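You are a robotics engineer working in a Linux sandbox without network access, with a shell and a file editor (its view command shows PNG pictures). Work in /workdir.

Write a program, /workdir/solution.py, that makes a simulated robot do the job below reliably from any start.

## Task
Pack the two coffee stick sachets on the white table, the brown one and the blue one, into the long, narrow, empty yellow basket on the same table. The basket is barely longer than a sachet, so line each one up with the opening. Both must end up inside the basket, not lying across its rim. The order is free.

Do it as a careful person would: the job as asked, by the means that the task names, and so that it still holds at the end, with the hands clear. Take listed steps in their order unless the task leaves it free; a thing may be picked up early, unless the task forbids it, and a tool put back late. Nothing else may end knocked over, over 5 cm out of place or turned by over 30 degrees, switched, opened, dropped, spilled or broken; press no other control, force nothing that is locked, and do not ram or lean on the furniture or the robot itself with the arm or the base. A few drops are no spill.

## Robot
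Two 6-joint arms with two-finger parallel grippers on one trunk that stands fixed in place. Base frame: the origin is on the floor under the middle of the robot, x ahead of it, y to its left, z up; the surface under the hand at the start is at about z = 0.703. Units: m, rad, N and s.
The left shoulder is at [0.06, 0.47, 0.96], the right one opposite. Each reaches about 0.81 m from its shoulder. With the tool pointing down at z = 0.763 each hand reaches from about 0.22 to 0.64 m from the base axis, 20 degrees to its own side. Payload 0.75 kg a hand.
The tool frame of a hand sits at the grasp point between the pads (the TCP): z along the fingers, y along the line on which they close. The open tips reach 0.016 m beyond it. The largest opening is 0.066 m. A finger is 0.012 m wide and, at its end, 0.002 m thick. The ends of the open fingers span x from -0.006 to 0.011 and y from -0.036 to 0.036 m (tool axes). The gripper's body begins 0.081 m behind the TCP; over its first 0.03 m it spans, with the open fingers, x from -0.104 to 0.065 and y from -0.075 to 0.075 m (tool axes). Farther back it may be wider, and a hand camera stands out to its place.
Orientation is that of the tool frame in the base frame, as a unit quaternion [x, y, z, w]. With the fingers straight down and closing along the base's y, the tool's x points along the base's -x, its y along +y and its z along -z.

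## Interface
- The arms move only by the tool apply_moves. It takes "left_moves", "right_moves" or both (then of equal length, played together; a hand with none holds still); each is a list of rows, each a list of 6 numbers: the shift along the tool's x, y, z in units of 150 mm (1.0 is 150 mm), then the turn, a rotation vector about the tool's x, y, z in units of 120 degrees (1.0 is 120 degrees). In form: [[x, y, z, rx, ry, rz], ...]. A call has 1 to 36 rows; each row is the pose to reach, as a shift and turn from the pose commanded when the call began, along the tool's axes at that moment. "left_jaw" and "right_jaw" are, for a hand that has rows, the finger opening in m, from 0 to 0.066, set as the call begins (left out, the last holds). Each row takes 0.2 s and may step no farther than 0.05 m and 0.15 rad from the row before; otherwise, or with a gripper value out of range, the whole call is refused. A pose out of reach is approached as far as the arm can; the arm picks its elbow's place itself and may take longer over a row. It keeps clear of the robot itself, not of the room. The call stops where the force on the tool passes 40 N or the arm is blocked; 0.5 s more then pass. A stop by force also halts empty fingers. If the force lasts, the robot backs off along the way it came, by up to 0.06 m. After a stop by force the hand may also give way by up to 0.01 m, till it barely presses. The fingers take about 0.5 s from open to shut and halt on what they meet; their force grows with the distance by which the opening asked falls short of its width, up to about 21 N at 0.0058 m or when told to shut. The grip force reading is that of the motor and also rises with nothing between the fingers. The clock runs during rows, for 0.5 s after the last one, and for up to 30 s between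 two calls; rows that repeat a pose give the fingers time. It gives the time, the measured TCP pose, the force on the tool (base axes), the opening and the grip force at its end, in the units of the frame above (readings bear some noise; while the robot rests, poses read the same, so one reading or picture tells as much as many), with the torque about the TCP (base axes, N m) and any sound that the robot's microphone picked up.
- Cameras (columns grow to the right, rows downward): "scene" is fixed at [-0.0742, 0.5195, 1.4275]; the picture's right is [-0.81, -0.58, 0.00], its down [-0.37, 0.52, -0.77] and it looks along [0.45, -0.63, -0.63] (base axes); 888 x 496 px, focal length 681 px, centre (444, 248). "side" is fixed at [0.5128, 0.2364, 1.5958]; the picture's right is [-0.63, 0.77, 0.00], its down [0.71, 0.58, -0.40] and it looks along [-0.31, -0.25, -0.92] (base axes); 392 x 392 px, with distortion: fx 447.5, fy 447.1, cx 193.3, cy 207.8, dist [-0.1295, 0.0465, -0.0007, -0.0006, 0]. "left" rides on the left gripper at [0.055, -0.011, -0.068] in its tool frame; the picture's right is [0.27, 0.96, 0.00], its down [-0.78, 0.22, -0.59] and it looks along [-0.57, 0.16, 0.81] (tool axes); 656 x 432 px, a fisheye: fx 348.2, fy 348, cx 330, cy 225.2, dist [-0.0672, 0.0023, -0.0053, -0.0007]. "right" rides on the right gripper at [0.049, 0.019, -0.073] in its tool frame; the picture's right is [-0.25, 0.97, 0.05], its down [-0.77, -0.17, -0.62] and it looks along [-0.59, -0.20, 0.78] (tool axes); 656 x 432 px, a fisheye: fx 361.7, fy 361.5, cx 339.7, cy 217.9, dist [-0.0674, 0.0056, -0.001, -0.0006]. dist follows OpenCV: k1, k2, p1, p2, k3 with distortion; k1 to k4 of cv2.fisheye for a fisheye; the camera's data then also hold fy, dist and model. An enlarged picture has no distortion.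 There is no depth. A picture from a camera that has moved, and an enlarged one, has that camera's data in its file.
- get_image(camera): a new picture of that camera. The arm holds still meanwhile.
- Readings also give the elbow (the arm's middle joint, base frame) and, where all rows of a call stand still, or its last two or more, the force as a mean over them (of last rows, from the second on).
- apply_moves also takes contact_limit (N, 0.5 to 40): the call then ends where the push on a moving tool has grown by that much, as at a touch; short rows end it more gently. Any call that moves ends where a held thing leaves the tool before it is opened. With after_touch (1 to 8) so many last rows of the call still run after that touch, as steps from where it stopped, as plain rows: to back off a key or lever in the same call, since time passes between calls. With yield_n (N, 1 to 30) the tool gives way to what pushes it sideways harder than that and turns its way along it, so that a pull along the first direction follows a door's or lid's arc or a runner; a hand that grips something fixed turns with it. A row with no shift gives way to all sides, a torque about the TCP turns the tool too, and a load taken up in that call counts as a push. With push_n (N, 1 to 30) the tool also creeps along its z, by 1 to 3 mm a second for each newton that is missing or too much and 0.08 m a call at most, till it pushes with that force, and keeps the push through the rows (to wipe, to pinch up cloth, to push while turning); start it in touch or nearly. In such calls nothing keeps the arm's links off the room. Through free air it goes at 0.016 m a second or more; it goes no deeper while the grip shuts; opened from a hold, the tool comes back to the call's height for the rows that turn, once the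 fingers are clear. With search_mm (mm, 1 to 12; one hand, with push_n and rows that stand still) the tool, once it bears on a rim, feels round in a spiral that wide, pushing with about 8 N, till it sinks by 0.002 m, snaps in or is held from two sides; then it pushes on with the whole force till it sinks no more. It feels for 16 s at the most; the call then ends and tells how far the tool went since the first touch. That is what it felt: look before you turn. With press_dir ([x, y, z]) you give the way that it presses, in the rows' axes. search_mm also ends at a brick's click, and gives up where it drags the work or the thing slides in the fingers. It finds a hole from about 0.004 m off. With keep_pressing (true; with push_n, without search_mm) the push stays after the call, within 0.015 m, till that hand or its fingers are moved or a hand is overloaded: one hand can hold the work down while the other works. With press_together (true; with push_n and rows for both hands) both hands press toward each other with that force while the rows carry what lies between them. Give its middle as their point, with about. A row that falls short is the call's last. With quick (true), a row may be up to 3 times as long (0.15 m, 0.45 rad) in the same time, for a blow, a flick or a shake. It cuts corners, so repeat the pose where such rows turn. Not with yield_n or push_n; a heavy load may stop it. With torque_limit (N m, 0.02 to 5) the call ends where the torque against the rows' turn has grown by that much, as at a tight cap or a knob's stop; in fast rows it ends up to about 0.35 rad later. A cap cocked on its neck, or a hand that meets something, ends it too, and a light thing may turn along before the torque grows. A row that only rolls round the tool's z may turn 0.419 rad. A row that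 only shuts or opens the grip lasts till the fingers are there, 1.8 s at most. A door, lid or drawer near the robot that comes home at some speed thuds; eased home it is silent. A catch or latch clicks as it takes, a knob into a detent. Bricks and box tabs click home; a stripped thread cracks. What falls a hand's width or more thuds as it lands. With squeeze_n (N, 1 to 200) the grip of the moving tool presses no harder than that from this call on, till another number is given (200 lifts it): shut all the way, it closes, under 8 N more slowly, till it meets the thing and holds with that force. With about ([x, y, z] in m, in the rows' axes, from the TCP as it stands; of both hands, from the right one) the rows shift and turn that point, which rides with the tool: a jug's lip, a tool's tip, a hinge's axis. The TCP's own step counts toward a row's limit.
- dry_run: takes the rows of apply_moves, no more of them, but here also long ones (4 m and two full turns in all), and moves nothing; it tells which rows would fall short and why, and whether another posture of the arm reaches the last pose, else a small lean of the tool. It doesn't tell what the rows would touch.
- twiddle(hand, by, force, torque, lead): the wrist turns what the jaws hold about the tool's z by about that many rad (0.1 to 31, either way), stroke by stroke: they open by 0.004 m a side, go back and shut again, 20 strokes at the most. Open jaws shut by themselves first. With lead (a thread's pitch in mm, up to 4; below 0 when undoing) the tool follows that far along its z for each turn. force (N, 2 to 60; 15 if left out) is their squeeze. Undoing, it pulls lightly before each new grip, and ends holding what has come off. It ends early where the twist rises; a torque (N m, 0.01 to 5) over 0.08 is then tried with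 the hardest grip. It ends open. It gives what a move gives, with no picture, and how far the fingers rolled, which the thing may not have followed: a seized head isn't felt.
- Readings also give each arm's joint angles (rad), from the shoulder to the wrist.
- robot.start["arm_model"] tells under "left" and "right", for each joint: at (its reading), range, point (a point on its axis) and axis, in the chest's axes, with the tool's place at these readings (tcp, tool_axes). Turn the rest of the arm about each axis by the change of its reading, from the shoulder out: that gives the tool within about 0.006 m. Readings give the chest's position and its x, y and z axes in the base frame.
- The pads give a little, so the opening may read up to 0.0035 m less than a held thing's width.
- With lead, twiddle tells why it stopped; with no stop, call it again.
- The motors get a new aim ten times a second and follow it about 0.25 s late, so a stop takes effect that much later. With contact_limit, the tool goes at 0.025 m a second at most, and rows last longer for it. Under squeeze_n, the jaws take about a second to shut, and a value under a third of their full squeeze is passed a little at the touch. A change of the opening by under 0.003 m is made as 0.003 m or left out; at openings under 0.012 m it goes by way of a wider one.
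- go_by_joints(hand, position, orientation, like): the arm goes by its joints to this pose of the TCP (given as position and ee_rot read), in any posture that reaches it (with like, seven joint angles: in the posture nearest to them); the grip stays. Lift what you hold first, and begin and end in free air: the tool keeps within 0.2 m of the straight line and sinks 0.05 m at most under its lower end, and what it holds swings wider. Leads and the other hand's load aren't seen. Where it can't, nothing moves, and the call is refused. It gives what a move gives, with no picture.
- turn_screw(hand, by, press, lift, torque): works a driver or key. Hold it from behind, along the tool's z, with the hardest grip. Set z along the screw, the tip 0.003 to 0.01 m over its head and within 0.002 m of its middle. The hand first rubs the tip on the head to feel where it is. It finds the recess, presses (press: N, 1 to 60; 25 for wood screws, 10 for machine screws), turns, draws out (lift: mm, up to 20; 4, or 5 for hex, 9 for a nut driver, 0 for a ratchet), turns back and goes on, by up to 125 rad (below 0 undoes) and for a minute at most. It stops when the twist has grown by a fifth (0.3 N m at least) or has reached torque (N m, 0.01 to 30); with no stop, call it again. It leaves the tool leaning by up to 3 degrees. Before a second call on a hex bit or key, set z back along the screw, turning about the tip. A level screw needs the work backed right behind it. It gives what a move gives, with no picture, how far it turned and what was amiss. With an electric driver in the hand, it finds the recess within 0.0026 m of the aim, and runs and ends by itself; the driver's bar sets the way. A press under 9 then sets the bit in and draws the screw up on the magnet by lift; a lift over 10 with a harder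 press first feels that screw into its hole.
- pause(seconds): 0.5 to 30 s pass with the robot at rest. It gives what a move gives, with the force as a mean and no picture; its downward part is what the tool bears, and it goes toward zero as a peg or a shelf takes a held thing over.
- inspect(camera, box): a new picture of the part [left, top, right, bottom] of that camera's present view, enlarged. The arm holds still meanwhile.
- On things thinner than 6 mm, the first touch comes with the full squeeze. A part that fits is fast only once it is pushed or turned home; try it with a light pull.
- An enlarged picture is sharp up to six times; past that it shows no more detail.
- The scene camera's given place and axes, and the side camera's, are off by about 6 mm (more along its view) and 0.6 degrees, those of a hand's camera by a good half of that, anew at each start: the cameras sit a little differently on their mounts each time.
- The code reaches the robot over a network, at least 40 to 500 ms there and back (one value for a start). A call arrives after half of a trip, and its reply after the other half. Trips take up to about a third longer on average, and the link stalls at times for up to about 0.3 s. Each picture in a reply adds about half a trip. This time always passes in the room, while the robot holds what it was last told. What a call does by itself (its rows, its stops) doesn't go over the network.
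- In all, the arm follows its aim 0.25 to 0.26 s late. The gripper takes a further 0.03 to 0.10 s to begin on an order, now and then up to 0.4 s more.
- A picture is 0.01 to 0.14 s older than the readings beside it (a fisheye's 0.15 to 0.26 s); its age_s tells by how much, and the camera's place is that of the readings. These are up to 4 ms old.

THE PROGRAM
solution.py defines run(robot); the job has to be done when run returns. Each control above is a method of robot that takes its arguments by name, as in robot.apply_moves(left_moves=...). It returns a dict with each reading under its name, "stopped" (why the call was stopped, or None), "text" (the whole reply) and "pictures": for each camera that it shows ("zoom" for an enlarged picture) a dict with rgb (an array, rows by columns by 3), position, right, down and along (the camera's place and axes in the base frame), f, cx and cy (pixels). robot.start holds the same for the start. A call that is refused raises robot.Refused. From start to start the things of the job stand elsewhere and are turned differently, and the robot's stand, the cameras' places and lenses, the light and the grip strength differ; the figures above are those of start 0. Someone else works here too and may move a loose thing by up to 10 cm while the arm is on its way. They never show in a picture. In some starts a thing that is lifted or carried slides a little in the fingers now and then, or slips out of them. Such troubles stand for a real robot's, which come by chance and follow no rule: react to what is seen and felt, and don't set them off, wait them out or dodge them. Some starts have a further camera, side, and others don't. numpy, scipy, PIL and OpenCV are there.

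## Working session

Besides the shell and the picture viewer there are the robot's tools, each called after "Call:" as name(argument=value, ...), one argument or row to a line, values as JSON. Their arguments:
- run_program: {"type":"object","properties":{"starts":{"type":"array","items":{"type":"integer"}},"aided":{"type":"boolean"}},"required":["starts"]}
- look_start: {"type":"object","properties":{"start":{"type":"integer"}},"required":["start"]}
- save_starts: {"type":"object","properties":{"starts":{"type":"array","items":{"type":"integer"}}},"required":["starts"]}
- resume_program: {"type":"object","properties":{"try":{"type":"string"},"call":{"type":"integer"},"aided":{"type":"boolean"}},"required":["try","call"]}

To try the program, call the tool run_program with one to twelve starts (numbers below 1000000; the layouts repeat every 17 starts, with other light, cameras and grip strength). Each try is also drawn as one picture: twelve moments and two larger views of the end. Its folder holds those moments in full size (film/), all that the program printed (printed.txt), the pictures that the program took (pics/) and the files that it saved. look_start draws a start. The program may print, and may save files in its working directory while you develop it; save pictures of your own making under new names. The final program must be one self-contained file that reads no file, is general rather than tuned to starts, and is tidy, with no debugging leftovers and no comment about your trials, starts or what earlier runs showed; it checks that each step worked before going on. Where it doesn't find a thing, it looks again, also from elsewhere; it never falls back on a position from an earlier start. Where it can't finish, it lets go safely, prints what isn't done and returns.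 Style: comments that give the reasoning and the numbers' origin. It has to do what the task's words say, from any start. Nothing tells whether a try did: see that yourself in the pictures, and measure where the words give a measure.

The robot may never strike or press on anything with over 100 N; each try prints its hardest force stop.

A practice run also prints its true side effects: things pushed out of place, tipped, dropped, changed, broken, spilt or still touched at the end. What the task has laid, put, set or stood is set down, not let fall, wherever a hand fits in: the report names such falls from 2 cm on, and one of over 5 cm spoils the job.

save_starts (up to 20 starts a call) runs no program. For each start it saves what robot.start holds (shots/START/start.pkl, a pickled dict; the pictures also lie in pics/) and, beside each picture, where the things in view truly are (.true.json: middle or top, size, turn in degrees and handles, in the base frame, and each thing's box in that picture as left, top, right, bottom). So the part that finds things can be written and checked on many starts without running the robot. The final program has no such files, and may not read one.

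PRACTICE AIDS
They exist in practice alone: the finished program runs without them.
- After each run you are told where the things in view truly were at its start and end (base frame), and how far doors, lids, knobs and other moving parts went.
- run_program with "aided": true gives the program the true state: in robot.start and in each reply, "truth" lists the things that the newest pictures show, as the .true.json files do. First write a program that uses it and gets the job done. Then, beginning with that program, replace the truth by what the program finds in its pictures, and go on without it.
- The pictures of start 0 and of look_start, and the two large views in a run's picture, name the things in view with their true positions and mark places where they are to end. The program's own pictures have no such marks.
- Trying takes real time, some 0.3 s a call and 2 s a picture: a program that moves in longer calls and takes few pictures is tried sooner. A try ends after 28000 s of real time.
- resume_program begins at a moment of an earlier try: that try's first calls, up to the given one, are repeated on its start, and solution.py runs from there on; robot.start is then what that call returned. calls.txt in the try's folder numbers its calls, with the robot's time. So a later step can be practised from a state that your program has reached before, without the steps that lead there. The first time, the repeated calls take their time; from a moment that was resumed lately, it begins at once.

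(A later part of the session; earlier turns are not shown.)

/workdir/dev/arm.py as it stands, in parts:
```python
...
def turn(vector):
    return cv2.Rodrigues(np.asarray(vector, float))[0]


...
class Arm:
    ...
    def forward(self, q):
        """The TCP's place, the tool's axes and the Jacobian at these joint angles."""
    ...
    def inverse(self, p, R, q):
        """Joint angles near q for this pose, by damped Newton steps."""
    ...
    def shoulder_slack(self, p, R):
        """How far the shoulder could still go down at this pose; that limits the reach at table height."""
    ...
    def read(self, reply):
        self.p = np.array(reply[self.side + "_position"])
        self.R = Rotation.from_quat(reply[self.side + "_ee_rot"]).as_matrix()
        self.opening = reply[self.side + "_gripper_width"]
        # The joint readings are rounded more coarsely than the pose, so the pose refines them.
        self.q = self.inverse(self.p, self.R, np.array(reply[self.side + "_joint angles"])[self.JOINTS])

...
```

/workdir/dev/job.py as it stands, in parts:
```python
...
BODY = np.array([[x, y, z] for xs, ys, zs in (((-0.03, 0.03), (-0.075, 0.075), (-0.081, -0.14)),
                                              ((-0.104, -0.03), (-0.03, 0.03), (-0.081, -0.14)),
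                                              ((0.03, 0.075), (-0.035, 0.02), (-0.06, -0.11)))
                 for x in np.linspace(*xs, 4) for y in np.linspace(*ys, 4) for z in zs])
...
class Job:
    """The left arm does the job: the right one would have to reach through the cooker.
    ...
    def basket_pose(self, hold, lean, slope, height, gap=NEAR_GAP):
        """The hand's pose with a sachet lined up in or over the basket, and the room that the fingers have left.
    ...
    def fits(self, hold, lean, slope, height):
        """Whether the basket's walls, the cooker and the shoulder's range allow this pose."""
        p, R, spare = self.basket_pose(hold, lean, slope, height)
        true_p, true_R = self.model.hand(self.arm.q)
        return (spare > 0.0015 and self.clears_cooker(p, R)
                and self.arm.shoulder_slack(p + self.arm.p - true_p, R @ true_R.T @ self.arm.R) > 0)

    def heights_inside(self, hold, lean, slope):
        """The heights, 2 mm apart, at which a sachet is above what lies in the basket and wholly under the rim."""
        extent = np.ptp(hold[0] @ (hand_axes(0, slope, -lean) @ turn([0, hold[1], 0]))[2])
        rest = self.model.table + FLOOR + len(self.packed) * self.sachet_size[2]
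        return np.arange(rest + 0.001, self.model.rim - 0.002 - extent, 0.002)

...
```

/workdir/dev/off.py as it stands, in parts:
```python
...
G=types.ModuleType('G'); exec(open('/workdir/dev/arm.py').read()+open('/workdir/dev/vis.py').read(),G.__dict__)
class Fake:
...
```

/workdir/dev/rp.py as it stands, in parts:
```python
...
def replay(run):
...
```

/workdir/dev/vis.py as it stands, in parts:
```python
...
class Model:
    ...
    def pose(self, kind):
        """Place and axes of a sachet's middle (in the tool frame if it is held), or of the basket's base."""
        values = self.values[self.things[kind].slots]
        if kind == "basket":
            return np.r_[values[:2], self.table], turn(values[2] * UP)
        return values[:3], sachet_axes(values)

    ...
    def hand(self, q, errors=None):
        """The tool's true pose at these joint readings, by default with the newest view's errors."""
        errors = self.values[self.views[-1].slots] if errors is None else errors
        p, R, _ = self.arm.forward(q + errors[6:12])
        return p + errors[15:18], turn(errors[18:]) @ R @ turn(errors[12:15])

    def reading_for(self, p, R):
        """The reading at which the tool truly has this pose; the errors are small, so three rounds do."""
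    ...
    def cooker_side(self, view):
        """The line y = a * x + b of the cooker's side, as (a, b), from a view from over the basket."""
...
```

View /workdir/pics/m.png

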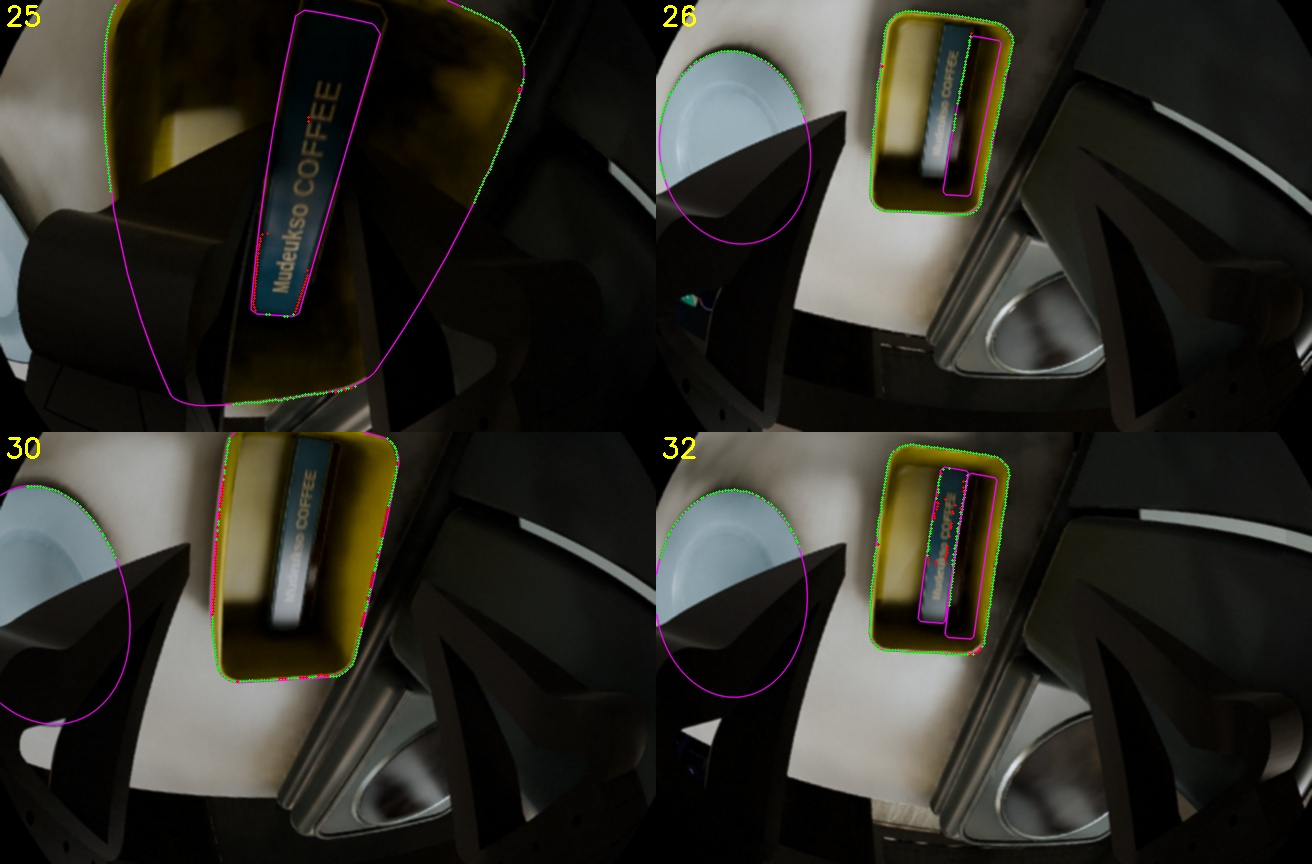

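```bash
cd /workdir/dev && cat > t13.py <<'E'
from rp import *
exec(open('job.py').read(),G.__dict__)
for m,v in replay(sys.argv[1]):
    if len(m.views)==2: cv=v
    if len(m.views)==7: break
j=G.Job(Fake(m.st)); j.model=m; j.arm=m.arm; j.arm.q=v.q; j.arm.p,j.arm.R,_=j.arm.forward(v.q); j.cooker=m.cooker_side(cv); b=m.pose('basket')[0]
print(b,m.length,m.rim-m.table,'wall',b[1]-np.polyval(j.cooker,b[0]),j.cooker,m.values[m.offsets],m.hand(v.q)[0]-j.arm.p,j.arm.high)
for off in(0,-0.015,-0.025,-0.035):
  for rake in(0.15,0.3,0.45,0.6):
    h=(G.PINCH+(G.SACHET_POINTS*m.length-[off,0,0.004])@G.turn([0,rake,0]),rake); o=[]
    for lean in(0,.15,.3,.45,.6):
        H=[H for H in np.arange(0.01,0.09,0.002) if j.fits(h,lean,0.05,m.table+H)][:1] or [.099]
        p,R,sp=j.basket_pose(h,lean,0.05,m.table+H[0]); o.append('%2.0f/%2.0f sp%3.0f sl%5.2f'%(H[0]*1e3,1e3*(j.heights_inside(h,lean,.05)[-2]-m.table),sp*1e3,j.arm.shoulder_slack(*m.reading_for(p,R))))
    print(off,rake,' | '.join(o))
E
export OMP_NUM_THREADS=1; python t13.py 011_start15
```

```text
[ 0.494 -0.065  0.702] 0.1088970531185519 0.05586418824981709 wall 0.05800000000000001 (np.float64(-0.01999999999999999), np.float64(-0.11323540241989671)) [-0.003 -0.005  0.004  0.06   0.022 -0.012 -0.004 -0.003  0.007] [-0.011  0.001 -0.002] [3.024 1.192 3.077 3.024 2.169 3.024]
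0 0.15 99/40 sp 17 sl -inf | 99/38 sp 17 sl -inf | 99/36 sp 17 sl -inf | 99/34 sp 17 sl -inf | 38/32 sp  3 sl 0.03
0 0.3 99/40 sp 17 sl -inf | 99/38 sp 17 sl -inf | 99/36 sp 17 sl -inf | 50/34 sp 14 sl 0.05 | 42/32 sp  4 sl 0.08
0 0.45 99/40 sp 17 sl -inf | 99/38 sp 17 sl -inf | 99/36 sp 17 sl -inf | 56/34 sp 17 sl 0.08 | 46/32 sp  5 sl 0.08
0 0.6 99/40 sp 17 sl -inf | 99/38 sp 17 sl -inf | 99/36 sp 17 sl -inf | 99/34 sp 17 sl 0.14 | 56/32 sp 15 sl 0.11
-0.015 0.15 99/40 sp 17 sl -inf | 99/38 sp 17 sl -inf | 99/36 sp 17 sl -inf | 54/34 sp 17 sl 0.07 | 38/32 sp  2 sl 0.06
-0.015 0.3 99/40 sp 17 sl -inf | 99/38 sp 17 sl -inf | 99/36 sp 17 sl -inf | 52/34 sp 15 sl 0.09 | 42/32 sp  3 sl 0.10
-0.015 0.45 99/40 sp 17 sl -inf | 99/38 sp 17 sl -inf | 99/36 sp 17 sl -inf | 99/34 sp 17 sl 0.18 | 50/32 sp  8 sl 0.12
-0.015 0.6 99/40 sp 17 sl -inf | 99/38 sp 17 sl -inf | 99/36 sp 17 sl -inf | 99/34 sp 17 sl 0.16 | 99/32 sp 18 sl 0.22
-0.025 0.15 99/40 sp 17 sl -inf | 99/38 sp 17 sl -inf | 99/36 sp 17 sl -inf | 48/34 sp 13 sl 0.06 | 40/32 sp  3 sl 0.09
-0.025 0.3 99/40 sp 17 sl -inf | 99/38 sp 17 sl -inf | 99/36 sp 17 sl -inf | 56/34 sp 17 sl 0.12 | 44/32 sp  2 sl 0.12
-0.025 0.45 99/40 sp 17 sl -inf | 99/38 sp 17 sl -inf | 99/36 sp 17 sl -inf | 99/34 sp 17 sl 0.19 | 52/32 sp  7 sl 0.15
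-0.025 0.6 99/40 sp 17 sl -inf | 99/38 sp 17 sl -inf | 99/36 sp 17 sl 0.05 | 99/34 sp 17 sl 0.17 | 99/32 sp 18 sl 0.23
-0.035 0.15 99/40 sp 15 sl -inf | 99/38 sp 15 sl -inf | 99/36 sp 15 sl -inf | 48/34 sp  7 sl 0.07 | 46/32 sp  2 sl 0.14
-0.035 0.3 99/40 sp 13 sl -inf | 99/38 sp 13 sl -inf | 99/36 sp 13 sl -inf | 99/34 sp 13 sl 0.21 | 52/32 sp  4 sl 0.18
-0.035 0.45 99/40 sp 11 sl -inf | 99/38 sp 11 sl -inf | 99/36 sp 11 sl 0.08 | 99/34 sp 11 sl 0.21 | 56/32 sp  5 sl 0.18
-0.035 0.6 99/40 sp  9 sl -inf | 99/38 sp  9 sl -inf | 99/36 sp  9 sl 0.07 | 99/34 sp  9 sl 0.18 | 99/32 sp  9 sl 0.24
```

```bash
cd /workdir/dev && python - <<'E'
s=open('t13.py').read(); s=s[:s.index('for off in')]
s+='''
a=j.arm; sh,el,wr=a.points[[1,2,4]]; print(np.linalg.norm([el-sh,wr-el,a.tcp-wr],axis=1),sh,a.low,a.zero)
for off,rake in((0,.15),(-0.015,0.15),(-0.015,0.3),(-0.03,0.15)):
    h=(G.PINCH+(G.SACHET_POINTS*m.length-[off,0,0.004])@G.turn([0,rake,0]),rake)
    for lean in(.3,.4,.5,.6):
        H=[H for H in np.arange(0.01,0.09,0.001) if j.basket_pose(h,lean,0.05,m.table+H)[2]>0.0015][0]
        p,R,sp=j.basket_pose(h,lean,0.05,m.table+H); P,Q=m.reading_for(p,R); tp,tR=m.hand(a.q); B=p+G.BODY@R.T
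        print(off,rake,lean,'H %.0f'%(H*1e3),'span %.3f %.3f'%(np.linalg.norm(P-np.linalg.norm(a.tcp-wr)*Q[:,2]-sh),np.linalg.norm(p+a.p-tp-np.linalg.norm(a.tcp-wr)*(R@tR.T@a.R)[:,2]-sh)),a.inverse(P,Q,a.q),'cooker %.3f'%(B[:,1]-np.polyval(j.cooker,B[:,0])).min())
'''
open('t14.py','w').write(s)
E
export OMP_NUM_THREADS=1; python t14.py 011_start15
```

```text
[ 0.494 -0.065  0.702] 0.1088970531185519 0.05586418824981709 wall 0.05800000000000001 (np.float64(-0.01999999999999999), np.float64(-0.11323540241989671)) [-0.003 -0.005  0.004  0.06   0.022 -0.012 -0.004 -0.003  0.007] [-0.011  0.001 -0.002] [3.024 1.192 3.077 3.024 2.169 3.024]
[0.306 0.3   0.2  ] [0.06 0.47 0.96] [-3.024 -1.785  0.065 -3.024 -1.803 -3.024] [0.605 0.231 1.491 0.001 1.434 0.602]
0 0.15 0.3 H 24 span 0.627 0.633 [ 0.925  1.152  0.396 -0.149  0.91  -1.878] cooker -0.012
0 0.15 0.4 H 28 span 0.612 0.618 [ 0.914  1.715 -0.075 -0.065  1.341 -1.991] cooker -0.004
0 0.15 0.5 H 33 span 0.596 0.601 [ 0.901  1.254  0.563 -0.032  0.772 -1.975] cooker 0.007
0 0.15 0.6 H 37 span 0.581 0.587 [ 0.887  1.164  0.77   0.058  0.568 -2.045] cooker 0.017
-0.015 0.15 0.3 H 24 span 0.623 0.627 [ 0.948  1.699 -0.077 -0.093  1.46  -2.031] cooker -0.015
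-0.015 0.15 0.4 H 28 span 0.606 0.612 [ 0.936  1.41   0.236 -0.1    1.033 -1.919] cooker -0.008
-0.015 0.15 0.5 H 34 span 0.590 0.595 [ 0.924  1.206  0.66  -0.048  0.723 -1.944] cooker 0.003
-0.015 0.15 0.6 H 38 span 0.575 0.580 [ 0.911  1.13   0.839  0.039  0.531 -2.012] cooker 0.013
-0.015 0.3 0.3 H 29 span 0.612 0.619 [ 0.996  1.202  0.487 -0.358  0.889 -1.701] cooker -0.020
-0.015 0.3 0.4 H 32 span 0.597 0.604 [ 0.986  1.273  0.532 -0.32   0.844 -1.728] cooker -0.013
-0.015 0.3 0.5 H 36 span 0.582 0.589 [ 0.975  1.171  0.755 -0.325  0.63  -1.682] cooker -0.005
-0.015 0.3 0.6 H 41 span 0.567 0.574 [ 0.964  1.101  0.918 -0.333  0.443 -1.642] cooker 0.006
-0.03 0.15 0.3 H 31 span 0.614 0.620 [ 0.969  1.315  0.341 -0.157  1.068 -1.86 ] cooker -0.017
-0.03 0.15 0.4 H 34 span 0.598 0.603 [ 0.958  1.257  0.53  -0.115  0.895 -1.885] cooker -0.008
-0.03 0.15 0.5 H 38 span 0.581 0.587 [ 0.946  1.149  0.766 -0.065  0.674 -1.912] cooker 0.001
-0.03 0.15 0.6 H 42 span 0.566 0.572 [ 0.933  1.083  0.924  0.019  0.491 -1.979] cooker 0.012
```

```bash
cd /workdir && wc -l dev/arm.py dev/vis.py dev/job.py && cat dev/job.py
```

```text
  207 dev/arm.py
  544 dev/vis.py
  525 dev/job.py
 1276 total


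OPEN = 0.066  # the largest opening
SQUEEZE = 8.0  # N: some fifty times a sachet's weight, yet gentle on its foil
EMPTY_BELOW = 0.004  # an opening thinner than any side of a sachet
SHEEN = 0.0015  # a sachet is that much larger than it looks, as its bevels mirror the ground
WALL, FLOOR = 0.002, 0.003  # the basket's thickness
HEADROOM = 0.02  # over the basket's rim when crossing the table; low, in case the sachet slips
NEAR_GAP = 0.0035  # between a sachet and the near wall: a good half of the spare length

# The hand's body in the tool frame, after the robot's data: finger rail, motor block and camera.
BODY = np.array([[x, y, z] for xs, ys, zs in (((-0.03, 0.03), (-0.075, 0.075), (-0.081, -0.14)),
                                              ((-0.104, -0.03), (-0.03, 0.03), (-0.081, -0.14)),
                                              ((0.03, 0.075), (-0.035, 0.02), (-0.06, -0.11)))
                 for x in np.linspace(*xs, 4) for y in np.linspace(*ys, 4) for z in zs])
# Points 2 mm apart along the edges of the shut fingers.
FINGER_EDGES = {side: finger_points(side, 0.0, np.arange(0, 0.08, 0.002)) for side in (-1, 1)}


def finger_edges(opening):
    return np.vstack([points + [0, side * opening / 2, 0] for side, points in FINGER_EDGES.items()])


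def yaw_of(direction):
    return np.arctan2(direction[1], direction[0])


def name_of(kind):
    return kind + " sachet" if kind in SACHETS else kind


class Job:
    """The left arm does the job: the right one would have to reach through the cooker.

    The hand works with its camera forward. Its bulky block then points at the robot, away from
    the boxes behind the plate. All poses here are true ones; the model turns them into readings.
    """

    # Where the hand surveys the table from: spread over the arm's reach, and above the cooker's top.
    LOOKOUTS = np.array([[0.38, 0.13, 0.97], [0.35, 0.22, 0.98], [0.38, 0.05, 1.02], [0.33, 0.1, 1.02]])

    def __init__(self, robot):
        self.robot = robot
        self.arm = Arm(robot, "left")
        self.model = Model(self.arm, robot.start["pictures"]["left"])
        self.white = None  # the camera's colour cast
        self.cooker = None  # the line of the cooker's side
        self.fingers_known = False
        self.packed = []
        self.setbacks = 0
        self.taken_from = None  # where the held sachet lay
        # The tips go 2 mm below a sachet's middle: they hold its flat side and spare one beneath it.
        self.bite = dict.fromkeys(SACHETS, 0.002)

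    @property
    def sachet_size(self):
        return SACHET * self.model.length + SHEEN

    @property
    def room(self):
        """Half the basket's inner length and width."""
        return BASKET[:2] * self.model.length / 2 - WALL

    @property
    def loose(self):
        return [kind for kind in SACHETS if kind not in self.packed]

    # -- moving

    def go(self, p, R, **options):
        self.arm.move(*self.model.reading_for(p, R), **options)
        if self.model.held and self.arm.opening < EMPTY_BELOW:
            raise Setback(f"the {self.model.held} sachet slipped out of the fingers")

    def creep(self, p, R, tolerance=0.0012):
        """Go slowly, and correct twice at most: the joints' stick and slip allow little under a millimetre."""
        for _ in range(3):
            self.go(p, R, step=0.008)
            if np.linalg.norm(self.model.hand(self.arm.q)[0] - p) < tolerance:
                break

    def raised(self, p, R):
        """The place over p at which the fingers, and what they hold, clear the basket."""
        points = PINCH[None]
        if self.model.held:
            points = np.vstack([points, self.model.corners(self.model.things[self.model.held])])
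        return p + UP * max(0.0, self.model.rim + HEADROOM - (p + points @ R.T)[:, 2].min())

    def rise(self):
        """Draw back between the planes of the fingers, so that a leaning hand misses the basket's walls."""
        p, R = self.model.hand(self.arm.q)
        height = (self.raised(p, R) - p)[2]
        if height > 0.008:
            way = unit(UP - R[:, 1] * R[2, 1])
            self.go(p + way * height / way[2], R, step=0.012)

    def travel(self, p, R):
        """Up, across and down to a pose. The hand turns only where its block has room to swing."""
        self.rise()
        here, axes = self.model.hand(self.arm.q)
        path = self.arm.path(self.raised(p, R), R, unwind=True)
        if path is None or abs(path[-1, 5] - path[0, 5]) > 2.0:
            self.go(self.LOOKOUTS[1], hand_axes(yaw_of(axes[:, 0])))
            self.go(self.LOOKOUTS[1], hand_axes(yaw_of(R[:, 0])), unwind=True)
        elif abs(turn_vector(R @ axes.T)[2]) > 0.5 and abs(p[1] - here[1]) > 0.06:
            # Of the way's two ends, the left one is farther from the cooker.
            place, heading = (here, R) if here[1] > p[1] else (p, axes)
            turned = hand_axes(yaw_of(heading[:, 0]), 0.2)
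            self.go(self.raised(place, turned), turned)
        above = self.raised(p, R)
        self.go(above, R)
        if above[2] > p[2] + 0.001:
            self.go(p, R, step=0.012)

    def clears_cooker(self, p, R):
        # Till the cooker has been seen, it is taken to stand 2 cm from the basket's side.
        side = self.cooker or (0.0, self.model.pose("basket")[0][1] - self.room[1] - 0.02)
        body = p + BODY @ R.T
        return np.all(body[:, 1] > np.polyval(side, body[:, 0]) + 0.002)

    def clears_basket(self, points):
        """Whether a convex part of the hand stays outside the basket, or else wholly inside it."""
        base, axes = self.model.pose("basket")
        beyond = (np.abs((points[points[:, 2] < self.model.rim + 0.003] - base) @ axes)[:, :2] - self.room).max(1)
        return np.all(beyond > WALL + 0.004) or np.all(beyond < 0)

    # -- looking

    def look(self, *needed, sachets=None, fingers=False):
        """Take a picture and fit it; the needed things must be in it."""
        picture = self.robot.get_image(camera="left")["pictures"]["left"]
        if self.white is None:
            self.white = table_white(picture["rgb"])
        view = View(picture, self.arm.q, self.arm.opening, self.white)
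        self.model.add(view, sachets or self.loose, fingers)
        for kind in needed:
            if kind not in view.fitted:
                raise Setback(f"no clear sight of the {name_of(kind)}")
        return view

    def look_at(self, point, distance, yaw=0.0, pitch=0.2, roll=0.0, **options):
        """Look at a point from this far off, leaning the hand as much as reach and cooker demand."""
        # The camera looks back past the fingers, so the point goes 0.2 rad above the picture's middle.
        camera, along = self.model.mount_place, self.model.mount_axes[:, 2]
        back = camera[0] + (distance - camera[2]) * np.tan(np.arctan2(along[0], along[2]) + 0.2)
        for change in sorted(np.arange(-0.7, 0.35, 0.1), key=abs):
            for R in (hand_axes(yaw, pitch + more, roll + change) for more in (0.0, 0.2, -0.2)):
                p = self.raised(point - R @ [max(back, -0.045), 0, distance], R)
                if self.clears_cooker(p, R) and self.arm.reaches(p, R):
                    self.travel(p, R)
                    return self.look(**options)
        raise Setback("there is no place in reach to look from")

    def survey(self, kinds):
        """Find one of these things from the lookouts; after a setback another lookout comes first."""
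        for place in np.roll(self.LOOKOUTS, -self.setbacks, axis=0):
            if self.model.views:
                self.travel(place, hand_axes(0, 0.4))
            else:
                self.arm.move(place, hand_axes(0, 0.4))
            view = self.look()
            if view.fitted & set(kinds):
                return max(view.fitted & set(kinds), key=lambda kind: view.found[kind].sum())
        raise Setback("no sight of the " + " or the ".join(map(name_of, kinds)))

    def study(self, kind):
        """See a sachet from both sides, which gives its height and tilt and the hand's own errors."""
        if not self.fingers_known:
            # Two openings tell a shift of the camera from a turn.
            self.look_at(self.model.pose(kind)[0], 0.09, fingers=True)
            self.arm.grip(0.02)
            self.look(fingers=True)
            self.arm.grip(OPEN)
            self.fingers_known = True
        seen = set()
        for roll in (-0.25, 0.2):
            middle, axes = self.model.pose(kind)
            yaw = (yaw_of(axes[:, 0]) + 1.0) % np.pi - 1.0
            seen |= self.look_at(middle, 0.11, np.clip(yaw, -0.25, 0.9), roll=roll).fitted  # the wrist's easy range
        return [kind for kind in self.loose if kind in seen]

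    def uppermost(self, kinds):
        """The sachet that the other covers least, or else the higher; 1 mm counts as 1 % of cover."""
        if len(kinds) == 1:
            return kinds[0]
        return min(zip(kinds, kinds[::-1]),
                   key=lambda pair: self.model.covered_share(*pair) - 10 * self.model.pose(pair[0])[0][2])[0]

    def check_basket(self):
        """Look into the basket and note which sachets lie inside it."""
        for pitch in (0.4, 0.3, 0.5):  # at these the camera is about over the basket's middle
            if not self.model.views or "basket" not in self.model.views[-1].fitted:
                self.survey(["basket"])
            base = self.model.pose("basket")[0]
            view = self.look_at(np.r_[base[:2], self.model.rim], 0.12, yaw_of(self.basket_axes()[:, 0]), pitch,
                                sachets=SACHETS)
            if "basket" in view.fitted and np.linalg.norm(self.model.pose("basket")[0][:2] - base[:2]) < 0.02:
                break
        else:
            raise Setback("no clear sight into the basket")
        self.cooker = self.model.cooker_side(view)
        base, axes = self.model.pose("basket")
        inside, unseen = [], [kind for kind in SACHETS if kind not in view.found]
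        for kind in set(SACHETS) - set(unseen):
            # All of it is seen through the opening, clear of the rim; or its fitted body is under the rim.
            spots = self.model.on_level(view, view.found[kind], self.model.rim - self.model.table)
            through = np.mean((np.abs((spots - base[:2]) @ axes[:2, :2]) < self.room - 0.002).all(1)) > 0.995
            if kind in view.fitted and not through:
                corners = self.model.corners(self.model.things[kind])
                through = (corners[:, 2].max() < self.model.rim - 0.004
                           and np.all(np.abs((corners - base) @ axes)[:, :2] < self.room + 0.004))
            # A new one must show as a sachet; of one packed before, the other may leave only a sliver.
            if through and (kind in self.packed or kind in view.fitted or view.found[kind].sum() > 1500):
                inside.append(kind)
        self.packed = inside + [kind for kind in unseen if kind in self.packed and inside]

    # -- planning the way into the basket

    def basket_axes(self):
        """The basket's axes, with x pointing away from the robot."""
        axes = self.model.pose("basket")[1]
        return axes if axes[0, 0] > 0 else axes @ turn(np.pi * UP)

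    def basket_pose(self, hold, lean, slope, height, gap=NEAR_GAP):
        """The hand's pose with a sachet lined up in or over the basket, and the room that the fingers have left.

        hold are the sachet's corners in the tool frame and the hand's rake against it. The hand leans
        to the left by lean, the far end rises by slope, the lowest corner is at height, and the near
        end is gap from the near wall.
        """
        base, axes = self.model.pose("basket")[0], self.basket_axes()
        R = hand_axes(0, slope, -lean) @ turn([0, hold[1], 0])
        sachet, fingers = hold[0] @ R.T, finger_edges(self.sachet_size[1] + 0.005) @ R.T
        x, z = gap - self.room[0] - sachet[:, 0].min(), height - sachet[:, 2].min()
        fingers = fingers[fingers[:, 2] + z < self.model.rim]
        # The wedge of the fingers must fit where it is under the rim. The sachet keeps 6 mm
        # more, as the rounded corners would shorten its room.
        sides = np.r_[fingers[:, 1], sachet[:, 1] - 0.006, sachet[:, 1] + 0.006]
        spare = min(self.room[1] - np.ptp(sides) / 2, self.room[0] + x + fingers[:, 0].min(initial=0) - 0.002)
        return base + axes @ [x, -(sides.min() + sides.max()) / 2, z - base[2]], axes @ R, spare

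    def fits(self, hold, lean, slope, height):
        """Whether the basket's walls, the cooker and the shoulder's range allow this pose."""
        p, R, spare = self.basket_pose(hold, lean, slope, height)
        true_p, true_R = self.model.hand(self.arm.q)
        return (spare > 0.0015 and self.clears_cooker(p, R)
                and self.arm.shoulder_slack(p + self.arm.p - true_p, R @ true_R.T @ self.arm.R) > 0)

    def heights_inside(self, hold, lean, slope):
        """The heights, 2 mm apart, at which a sachet is above what lies in the basket and wholly under the rim."""
        extent = np.ptp(hold[0] @ (hand_axes(0, slope, -lean) @ turn([0, hold[1], 0]))[2])
        rest = self.model.table + FLOOR + len(self.packed) * self.sachet_size[2]
        return np.arange(rest + 0.001, self.model.rim - 0.002 - extent, 0.002)

    def releases(self, hold):
        """The ways to let go, as (fall, lean, slope, height), the gentlest first.

        Leaning takes the finger rail off the cooker, and like sloping it lengthens the reach,
        but the fingers then fit less deep. The fall is reckoned a third up the sachet.
        """
        ways = []
        for lean, slope in product(np.arange(0, 0.61, 0.05), (0.05, 0.15, 0.25)):
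            heights = self.heights_inside(hold, lean, slope)[:-1]
            lowest = bisect(heights, False, key=lambda height: self.fits(hold, lean, slope, height))
            if lowest < len(heights):
                fall = heights[lowest] + self.sachet_size[0] * slope / 3 + self.sachet_size[1] * lean / 2
                ways.append((fall, lean, slope, heights[lowest]))
        return sorted(ways)

    def plan_hold(self):
        """Where along the sachet and at what rake to hold it, so that it gets low in the basket."""
        options = []
        # A hold toward the far end shows that end; one toward the near end gains reach.
        for offset, rake in product((0.015, 0.0, -0.015), (0.0, 0.15, 0.3)):
            sachet = PINCH + (SACHET_POINTS * self.model.length - [offset, 0, 0.004]) @ turn([0, rake, 0])
            for fall, *_ in self.releases((sachet, rake))[:1]:
                # The first choices give way only to a gain of some millimetres.
                options.append((fall + 0.01 * rake - 0.2 * offset, offset, rake))
        if not options:
            raise Setback("the basket is out of the arm's reach")
        return min(options)[1:]

    def plan_insertion(self):
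        """The held sachet's way, as arguments of basket_pose: over the rim, near end in, (far end in,) release.

        The steeper it goes in, the shorter it is: at 0.35 rad the far end has 10 mm of room instead of 3.
        """
        hold, rim = self.hold(), self.model.rim

        def in_reach(*stage):
            p, R, _ = self.basket_pose(hold, *stage)
            return self.clears_cooker(p, R) and self.arm.reaches(*self.model.reading_for(p, R))

        for _, lean, last_slope, last_height in self.releases(hold):
            if not in_reach(lean, last_slope, last_height):
                continue
            for entry in (0.35, 0.28, 0.2):
                # 25 mm forward, the camera sees the far wall too.
                way = [(lean, entry, rim + HEADROOM, 0.025), (lean, entry, rim - 0.012 - 0.01 * lean)]
                if all(in_reach(*stage) for stage in way):
                    under_rim = [(lean, slope, height) for slope in np.arange(entry, last_slope + 0.01, -0.05)
                                 for height in self.heights_inside(hold, lean, slope)[-1:] + 0.003]
                    way += islice((stage for stage in under_rim if self.fits(hold, *stage) and in_reach(*stage)), 1)
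                    return way + [(lean, last_slope, last_height)]
        self.put_down()
        raise Setback("held like this, the sachet can't be got into the basket")

    # -- picking

    def grasp_pose(self, kind, heading, offset, rake, lean):
        """The hand's pose and opening for a pinch across the sachet, with the tool's x along this heading."""
        middle, axes = self.model.pose(kind)
        along = axes[:, 0] * np.sign(axes[:, 0] @ heading)
        level = hand_axes(yaw_of(along), np.arcsin(along[2]))
        across = level.T @ axes[:, 1]
        roll = np.clip((np.arctan2(across[2], across[1]) + np.pi / 4) % (np.pi / 2) - np.pi / 4, -0.45, 0.45)
        face = level @ turn([roll, 0, 0])
        spot = middle + face @ [offset, 0, self.bite[kind]]
        # Each finger stands 5 mm off, or in the middle of the gap if the other sachet lies close by.
        width, margins = self.sachet_size[1], [0.005, 0.005]
        aside = self.other_aside(kind, spot, face)
        if 0 < abs(aside) - width < 0.012:
            margins[int(aside > 0)] = max((abs(aside) - width) / 2 - 0.001, 0.0015)
        elif abs(aside) > 2 * width:  # with nothing beneath, a deeper bite is safer against slipping
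            spot = spot + face[:, 2] * np.clip(spot[2] - self.model.table - 0.008, 0, 0.003)
        R = face @ turn([-lean, 0, 0]) @ turn([0, rake, 0])
        return spot + R[:, 1] * (margins[1] - margins[0]) / 2 - R @ PINCH, R, width + sum(margins)

    def other_aside(self, kind, spot, face):
        """How far from a spot the other loose sachet passes, with the sign of its side. Unseen, it may be beneath."""
        for other in set(self.loose) - {kind}:
            if not any(other in view.fitted for view in self.model.views[-5:]):
                return 0.0
            middle, axes = self.model.pose(other)
            half = self.sachet_size[0] / 2
            nearest = (middle + axes[:, 0] * np.clip((spot - middle) @ axes[:, 0], -half, half) - spot) @ face
            return np.copysign(np.hypot(*nearest[:2]), nearest[1])
        return np.inf

    def choose_grasp(self, kind):
        """The grasp nearest to the planned hold that is in reach and touches nothing."""
        offset, best_rake = self.plan_hold()
        along, options = self.model.pose(kind)[1][:, 0], []
        for heading in (along, -along):
            for rake in (0.0, 0.15, 0.3, 0.45):
                for lean in (0.0, 0.15, -0.15, 0.3, -0.3):
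                    p, R, opening = self.grasp_pose(kind, heading, offset, rake, lean)
                    body = p + BODY @ R.T
                    if self.clears_cooker(p, R) and self.clears_basket(body) and body[:, 2].min() > self.model.table + 0.025:
                        # As a last resort a finger may nudge the basket.
                        nudges = not self.clears_basket(p + finger_edges(opening) @ R.T)
                        cost = abs(rake - best_rake) + 2 * abs(lean) + 0.3 * abs(yaw_of(heading) - 0.5) + 2 * nudges
                        options.append((cost, p, R, (heading, offset, rake, lean)))
        for _, p, R, grasp in sorted(options, key=lambda option: option[0]):
            if self.arm.reaches(*self.model.reading_for(p, R)):
                return grasp
        raise Setback(f"the {kind} sachet lies where the hand can't take it")

    def pick(self, kind):
        grasp = self.choose_grasp(kind)
        p, R, opening = self.grasp_pose(kind, *grasp)
        away = unit(UP - R[:, 1] * R[2, 1])
        self.travel(p + 0.05 * away, R)
        self.arm.grip(opening)
        # Close in with a look after each step, till the tips hover in line 1 cm over its top.
        for step in range(5):
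            self.look(kind)
            before, (p, R, _) = p, self.grasp_pose(kind, *grasp)
            if np.linalg.norm(p - before) > 0.012:
                raise Setback(f"the {kind} sachet has moved")
            if step and abs((self.model.hand(self.arm.q)[0] - p) @ R[:, 1]) < 0.0015:
                break
            self.creep(p + 0.016 * away, R)
        self.go(p, R, step=0.005, may_touch=True)
        self.arm.grip(0.0, squeeze_n=SQUEEZE)
        self.arm.grip(0.0)  # a limited squeeze closes slowly
        (p, R), (middle, axes) = self.model.hand(self.arm.q), self.model.pose(kind)
        if not EMPTY_BELOW < self.arm.opening < self.sachet_size[1] + 0.004:
            self.bite[kind] += 0.002 if self.arm.opening <= EMPTY_BELOW else -0.002
            self.arm.grip(opening)
            raise Setback(f"the fingers did not close on the {kind} sachet alone")
        stacked = set(self.loose) - {kind} if abs(self.other_aside(kind, p, R)) < self.sachet_size[1] / 2 else []
        along = R.T @ axes[:, 0] * np.sign(R[:, 0] @ axes[:, 0])
        self.model.take(kind, np.r_[R.T @ (middle - p), 0, -np.arcsin(along[2]), 0])
        self.taken_from = middle
        self.go(p + 0.016 * away, R, step=0.006, may_touch=True)
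        for other in stacked:
            # Step aside while still low, to see that the one beneath has stayed behind.
            self.go(p + 0.022 * away + 0.03 * R[:, 1] * np.sign(R[1, 1]), R, step=0.01)
            view = self.look()
            clear = ~grow(self.model.cover(view, self.model.things[kind]), 12)
            if (view.found.get(other, False) & clear).sum() < 1000:  # a tenth of what a sachet shows here
                self.go(p + 0.016 * away, R, step=0.01)
                self.go(p + 0.001 * away, R, step=0.005, may_touch=True)
                self.release(opening)
                self.bite[kind] -= 0.002
                raise Setback("both sachets seem to have come up together")
        self.rise()
        self.look(kind)  # against the light plate its seat in the fingers shows best

    # -- placing

    def release(self, opening):
        self.arm.grip(opening)
        self.model.let_go()

    def hold(self):
        """The held sachet's corners in the tool frame, and the hand's rake against it."""
        thing = self.model.things[self.model.held]
        return self.model.corners(thing), np.arcsin(self.model.pose(self.model.held)[1][2, 0])

    def look_while_inserting(self):
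        """Look, and make sure that neither the basket nor the sachet in the fingers has shifted much."""
        base, sachet = self.model.pose("basket")[0], self.hold()[0]
        self.model.loosen_basket()
        self.look("basket", self.model.held)
        if np.linalg.norm(self.model.pose("basket")[0] - base) > 0.012:
            raise Setback("the basket has moved")
        if np.linalg.norm(self.hold()[0] - sachet, axis=1).max() > 0.015:
            raise Setback(f"the {self.model.held} sachet has shifted in the fingers")

    def place(self):
        """Put the near end in first, bring it up to the near wall, and then lower the far end past the rim.

        That leaves nearly all of the spare length to the far end, the only one that could catch.
        """
        for step in range(5):
            over, entered, *lowering = self.plan_insertion()
            p, R, _ = self.basket_pose(self.hold(), *over)
            settled = step and np.linalg.norm(self.model.hand(self.arm.q)[0] - p) < 0.012
            self.travel(p, R)
            if settled:
                break
            self.look("basket", self.model.held)
        else:
            raise Setback("the basket does not stay in place")
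        for _ in range(4):
            self.creep(*self.basket_pose(self.hold(), *entered)[:2], tolerance=0.002)
            self.look_while_inserting()
            miss = (self.model.hand(self.arm.q)[0] - self.basket_pose(self.hold(), *entered)[0]) @ self.basket_axes()
            if abs(miss[0]) < 0.002 and abs(miss[1]) < 0.003:
                break
        for stage in lowering:
            self.go(*self.basket_pose(self.hold(), *stage)[:2], step=0.005, may_touch=True)
        # Had an end caught on the rim, the sachet would have swung in the fingers or held the hand up.
        self.model.loosen_basket()
        self.look(self.model.held)
        p, R = self.model.hand(self.arm.q)
        corners = (p + self.hold()[0] @ R.T - self.model.pose("basket")[0]) @ self.basket_axes()
        if np.any(np.abs(corners).max(0) > np.r_[self.room, self.model.rim - self.model.table] + 0.004):
            raise Setback(f"the {self.model.held} sachet did not go all the way in")
        self.release(self.sachet_size[1] + 0.005)
        self.rise()
        self.model.loosen_basket()

    def put_down(self):
        """Lay the held sachet on the plate, or where it came from, pointing away from the robot."""
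        spot = self.taken_from[:2]
        if "plate" in self.model.things:
            spot = self.model.values[self.model.things["plate"].slots][:2]
        R = hand_axes(0, np.clip(self.hold()[1], -0.2, 0.5))
        # Across the plate's well a sachet's middle is 15 mm over the table; the soft arm yields if it touches sooner.
        p = np.r_[spot, self.model.table + 0.016] - R @ self.model.pose(self.model.held)[0]
        self.travel(p + 0.02 * UP, R)
        self.go(p, R, step=0.005, may_touch=True)
        self.release(self.sachet_size[1] + 0.01)
        self.rise()

    # -- the whole job

    def get_ready(self):
        """Take the right hand out of the way, and turn the left one's camera forward, both in free air."""
        right = Arm(self.robot, "right")
        right.move(np.array([0.25, right.p[1] - 0.02, 1.06]), right.R)  # back from over the cooker
        right.move(np.array([0.2, -0.25, 1.08]), right.R)  # toward its own shoulder
        self.arm.move(self.LOOKOUTS[1], hand_axes(0.9 * np.pi))
        self.arm.move(self.LOOKOUTS[1], hand_axes(0))

    def pack_one(self):
        """Get one more sachet into the basket, from whatever state the last attempt has left."""
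        if self.model.held and self.arm.opening < EMPTY_BELOW:
            self.model.let_go()
        if self.model.views:
            self.rise()
        if self.model.held:
            base = self.model.pose("basket")[0]
            if "basket" not in self.look_at(np.r_[base[:2] + [0, 0.03], self.model.rim], 0.1, pitch=0.3).fitted:
                self.survey(["basket"])
        else:
            self.arm.grip(OPEN)
            self.check_basket()
            if not self.loose:
                return
            seen = self.study(self.survey(self.loose))
            if not seen:
                raise Setback("the sachet is not where it was seen")
            self.pick(self.uppermost(seen))
        self.place()

    def finish(self):
        """Leave nothing in the fingers and the hand clear."""
        if self.model.held and self.arm.opening >= EMPTY_BELOW:
            self.put_down()
        self.model.let_go()
        if self.model.views:
            self.travel(self.LOOKOUTS[1], hand_axes(0))


def run(robot):
    job = Job(robot)
    job.get_ready()
    for _ in range(16):
        try:
            job.pack_one()
        except Setback as setback:
            print(f"Trying again: {setback}.")
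            job.setbacks += 1
        if not job.loose:
            break
    try:
        job.finish()
    except Setback as setback:
        print(f"The hand could not be cleared: {setback}.")
    print("Not in the basket: the " + " and the ".join(job.loose) + " sachet." if job.loose
          else "Both sachets lie in the basket.")
```

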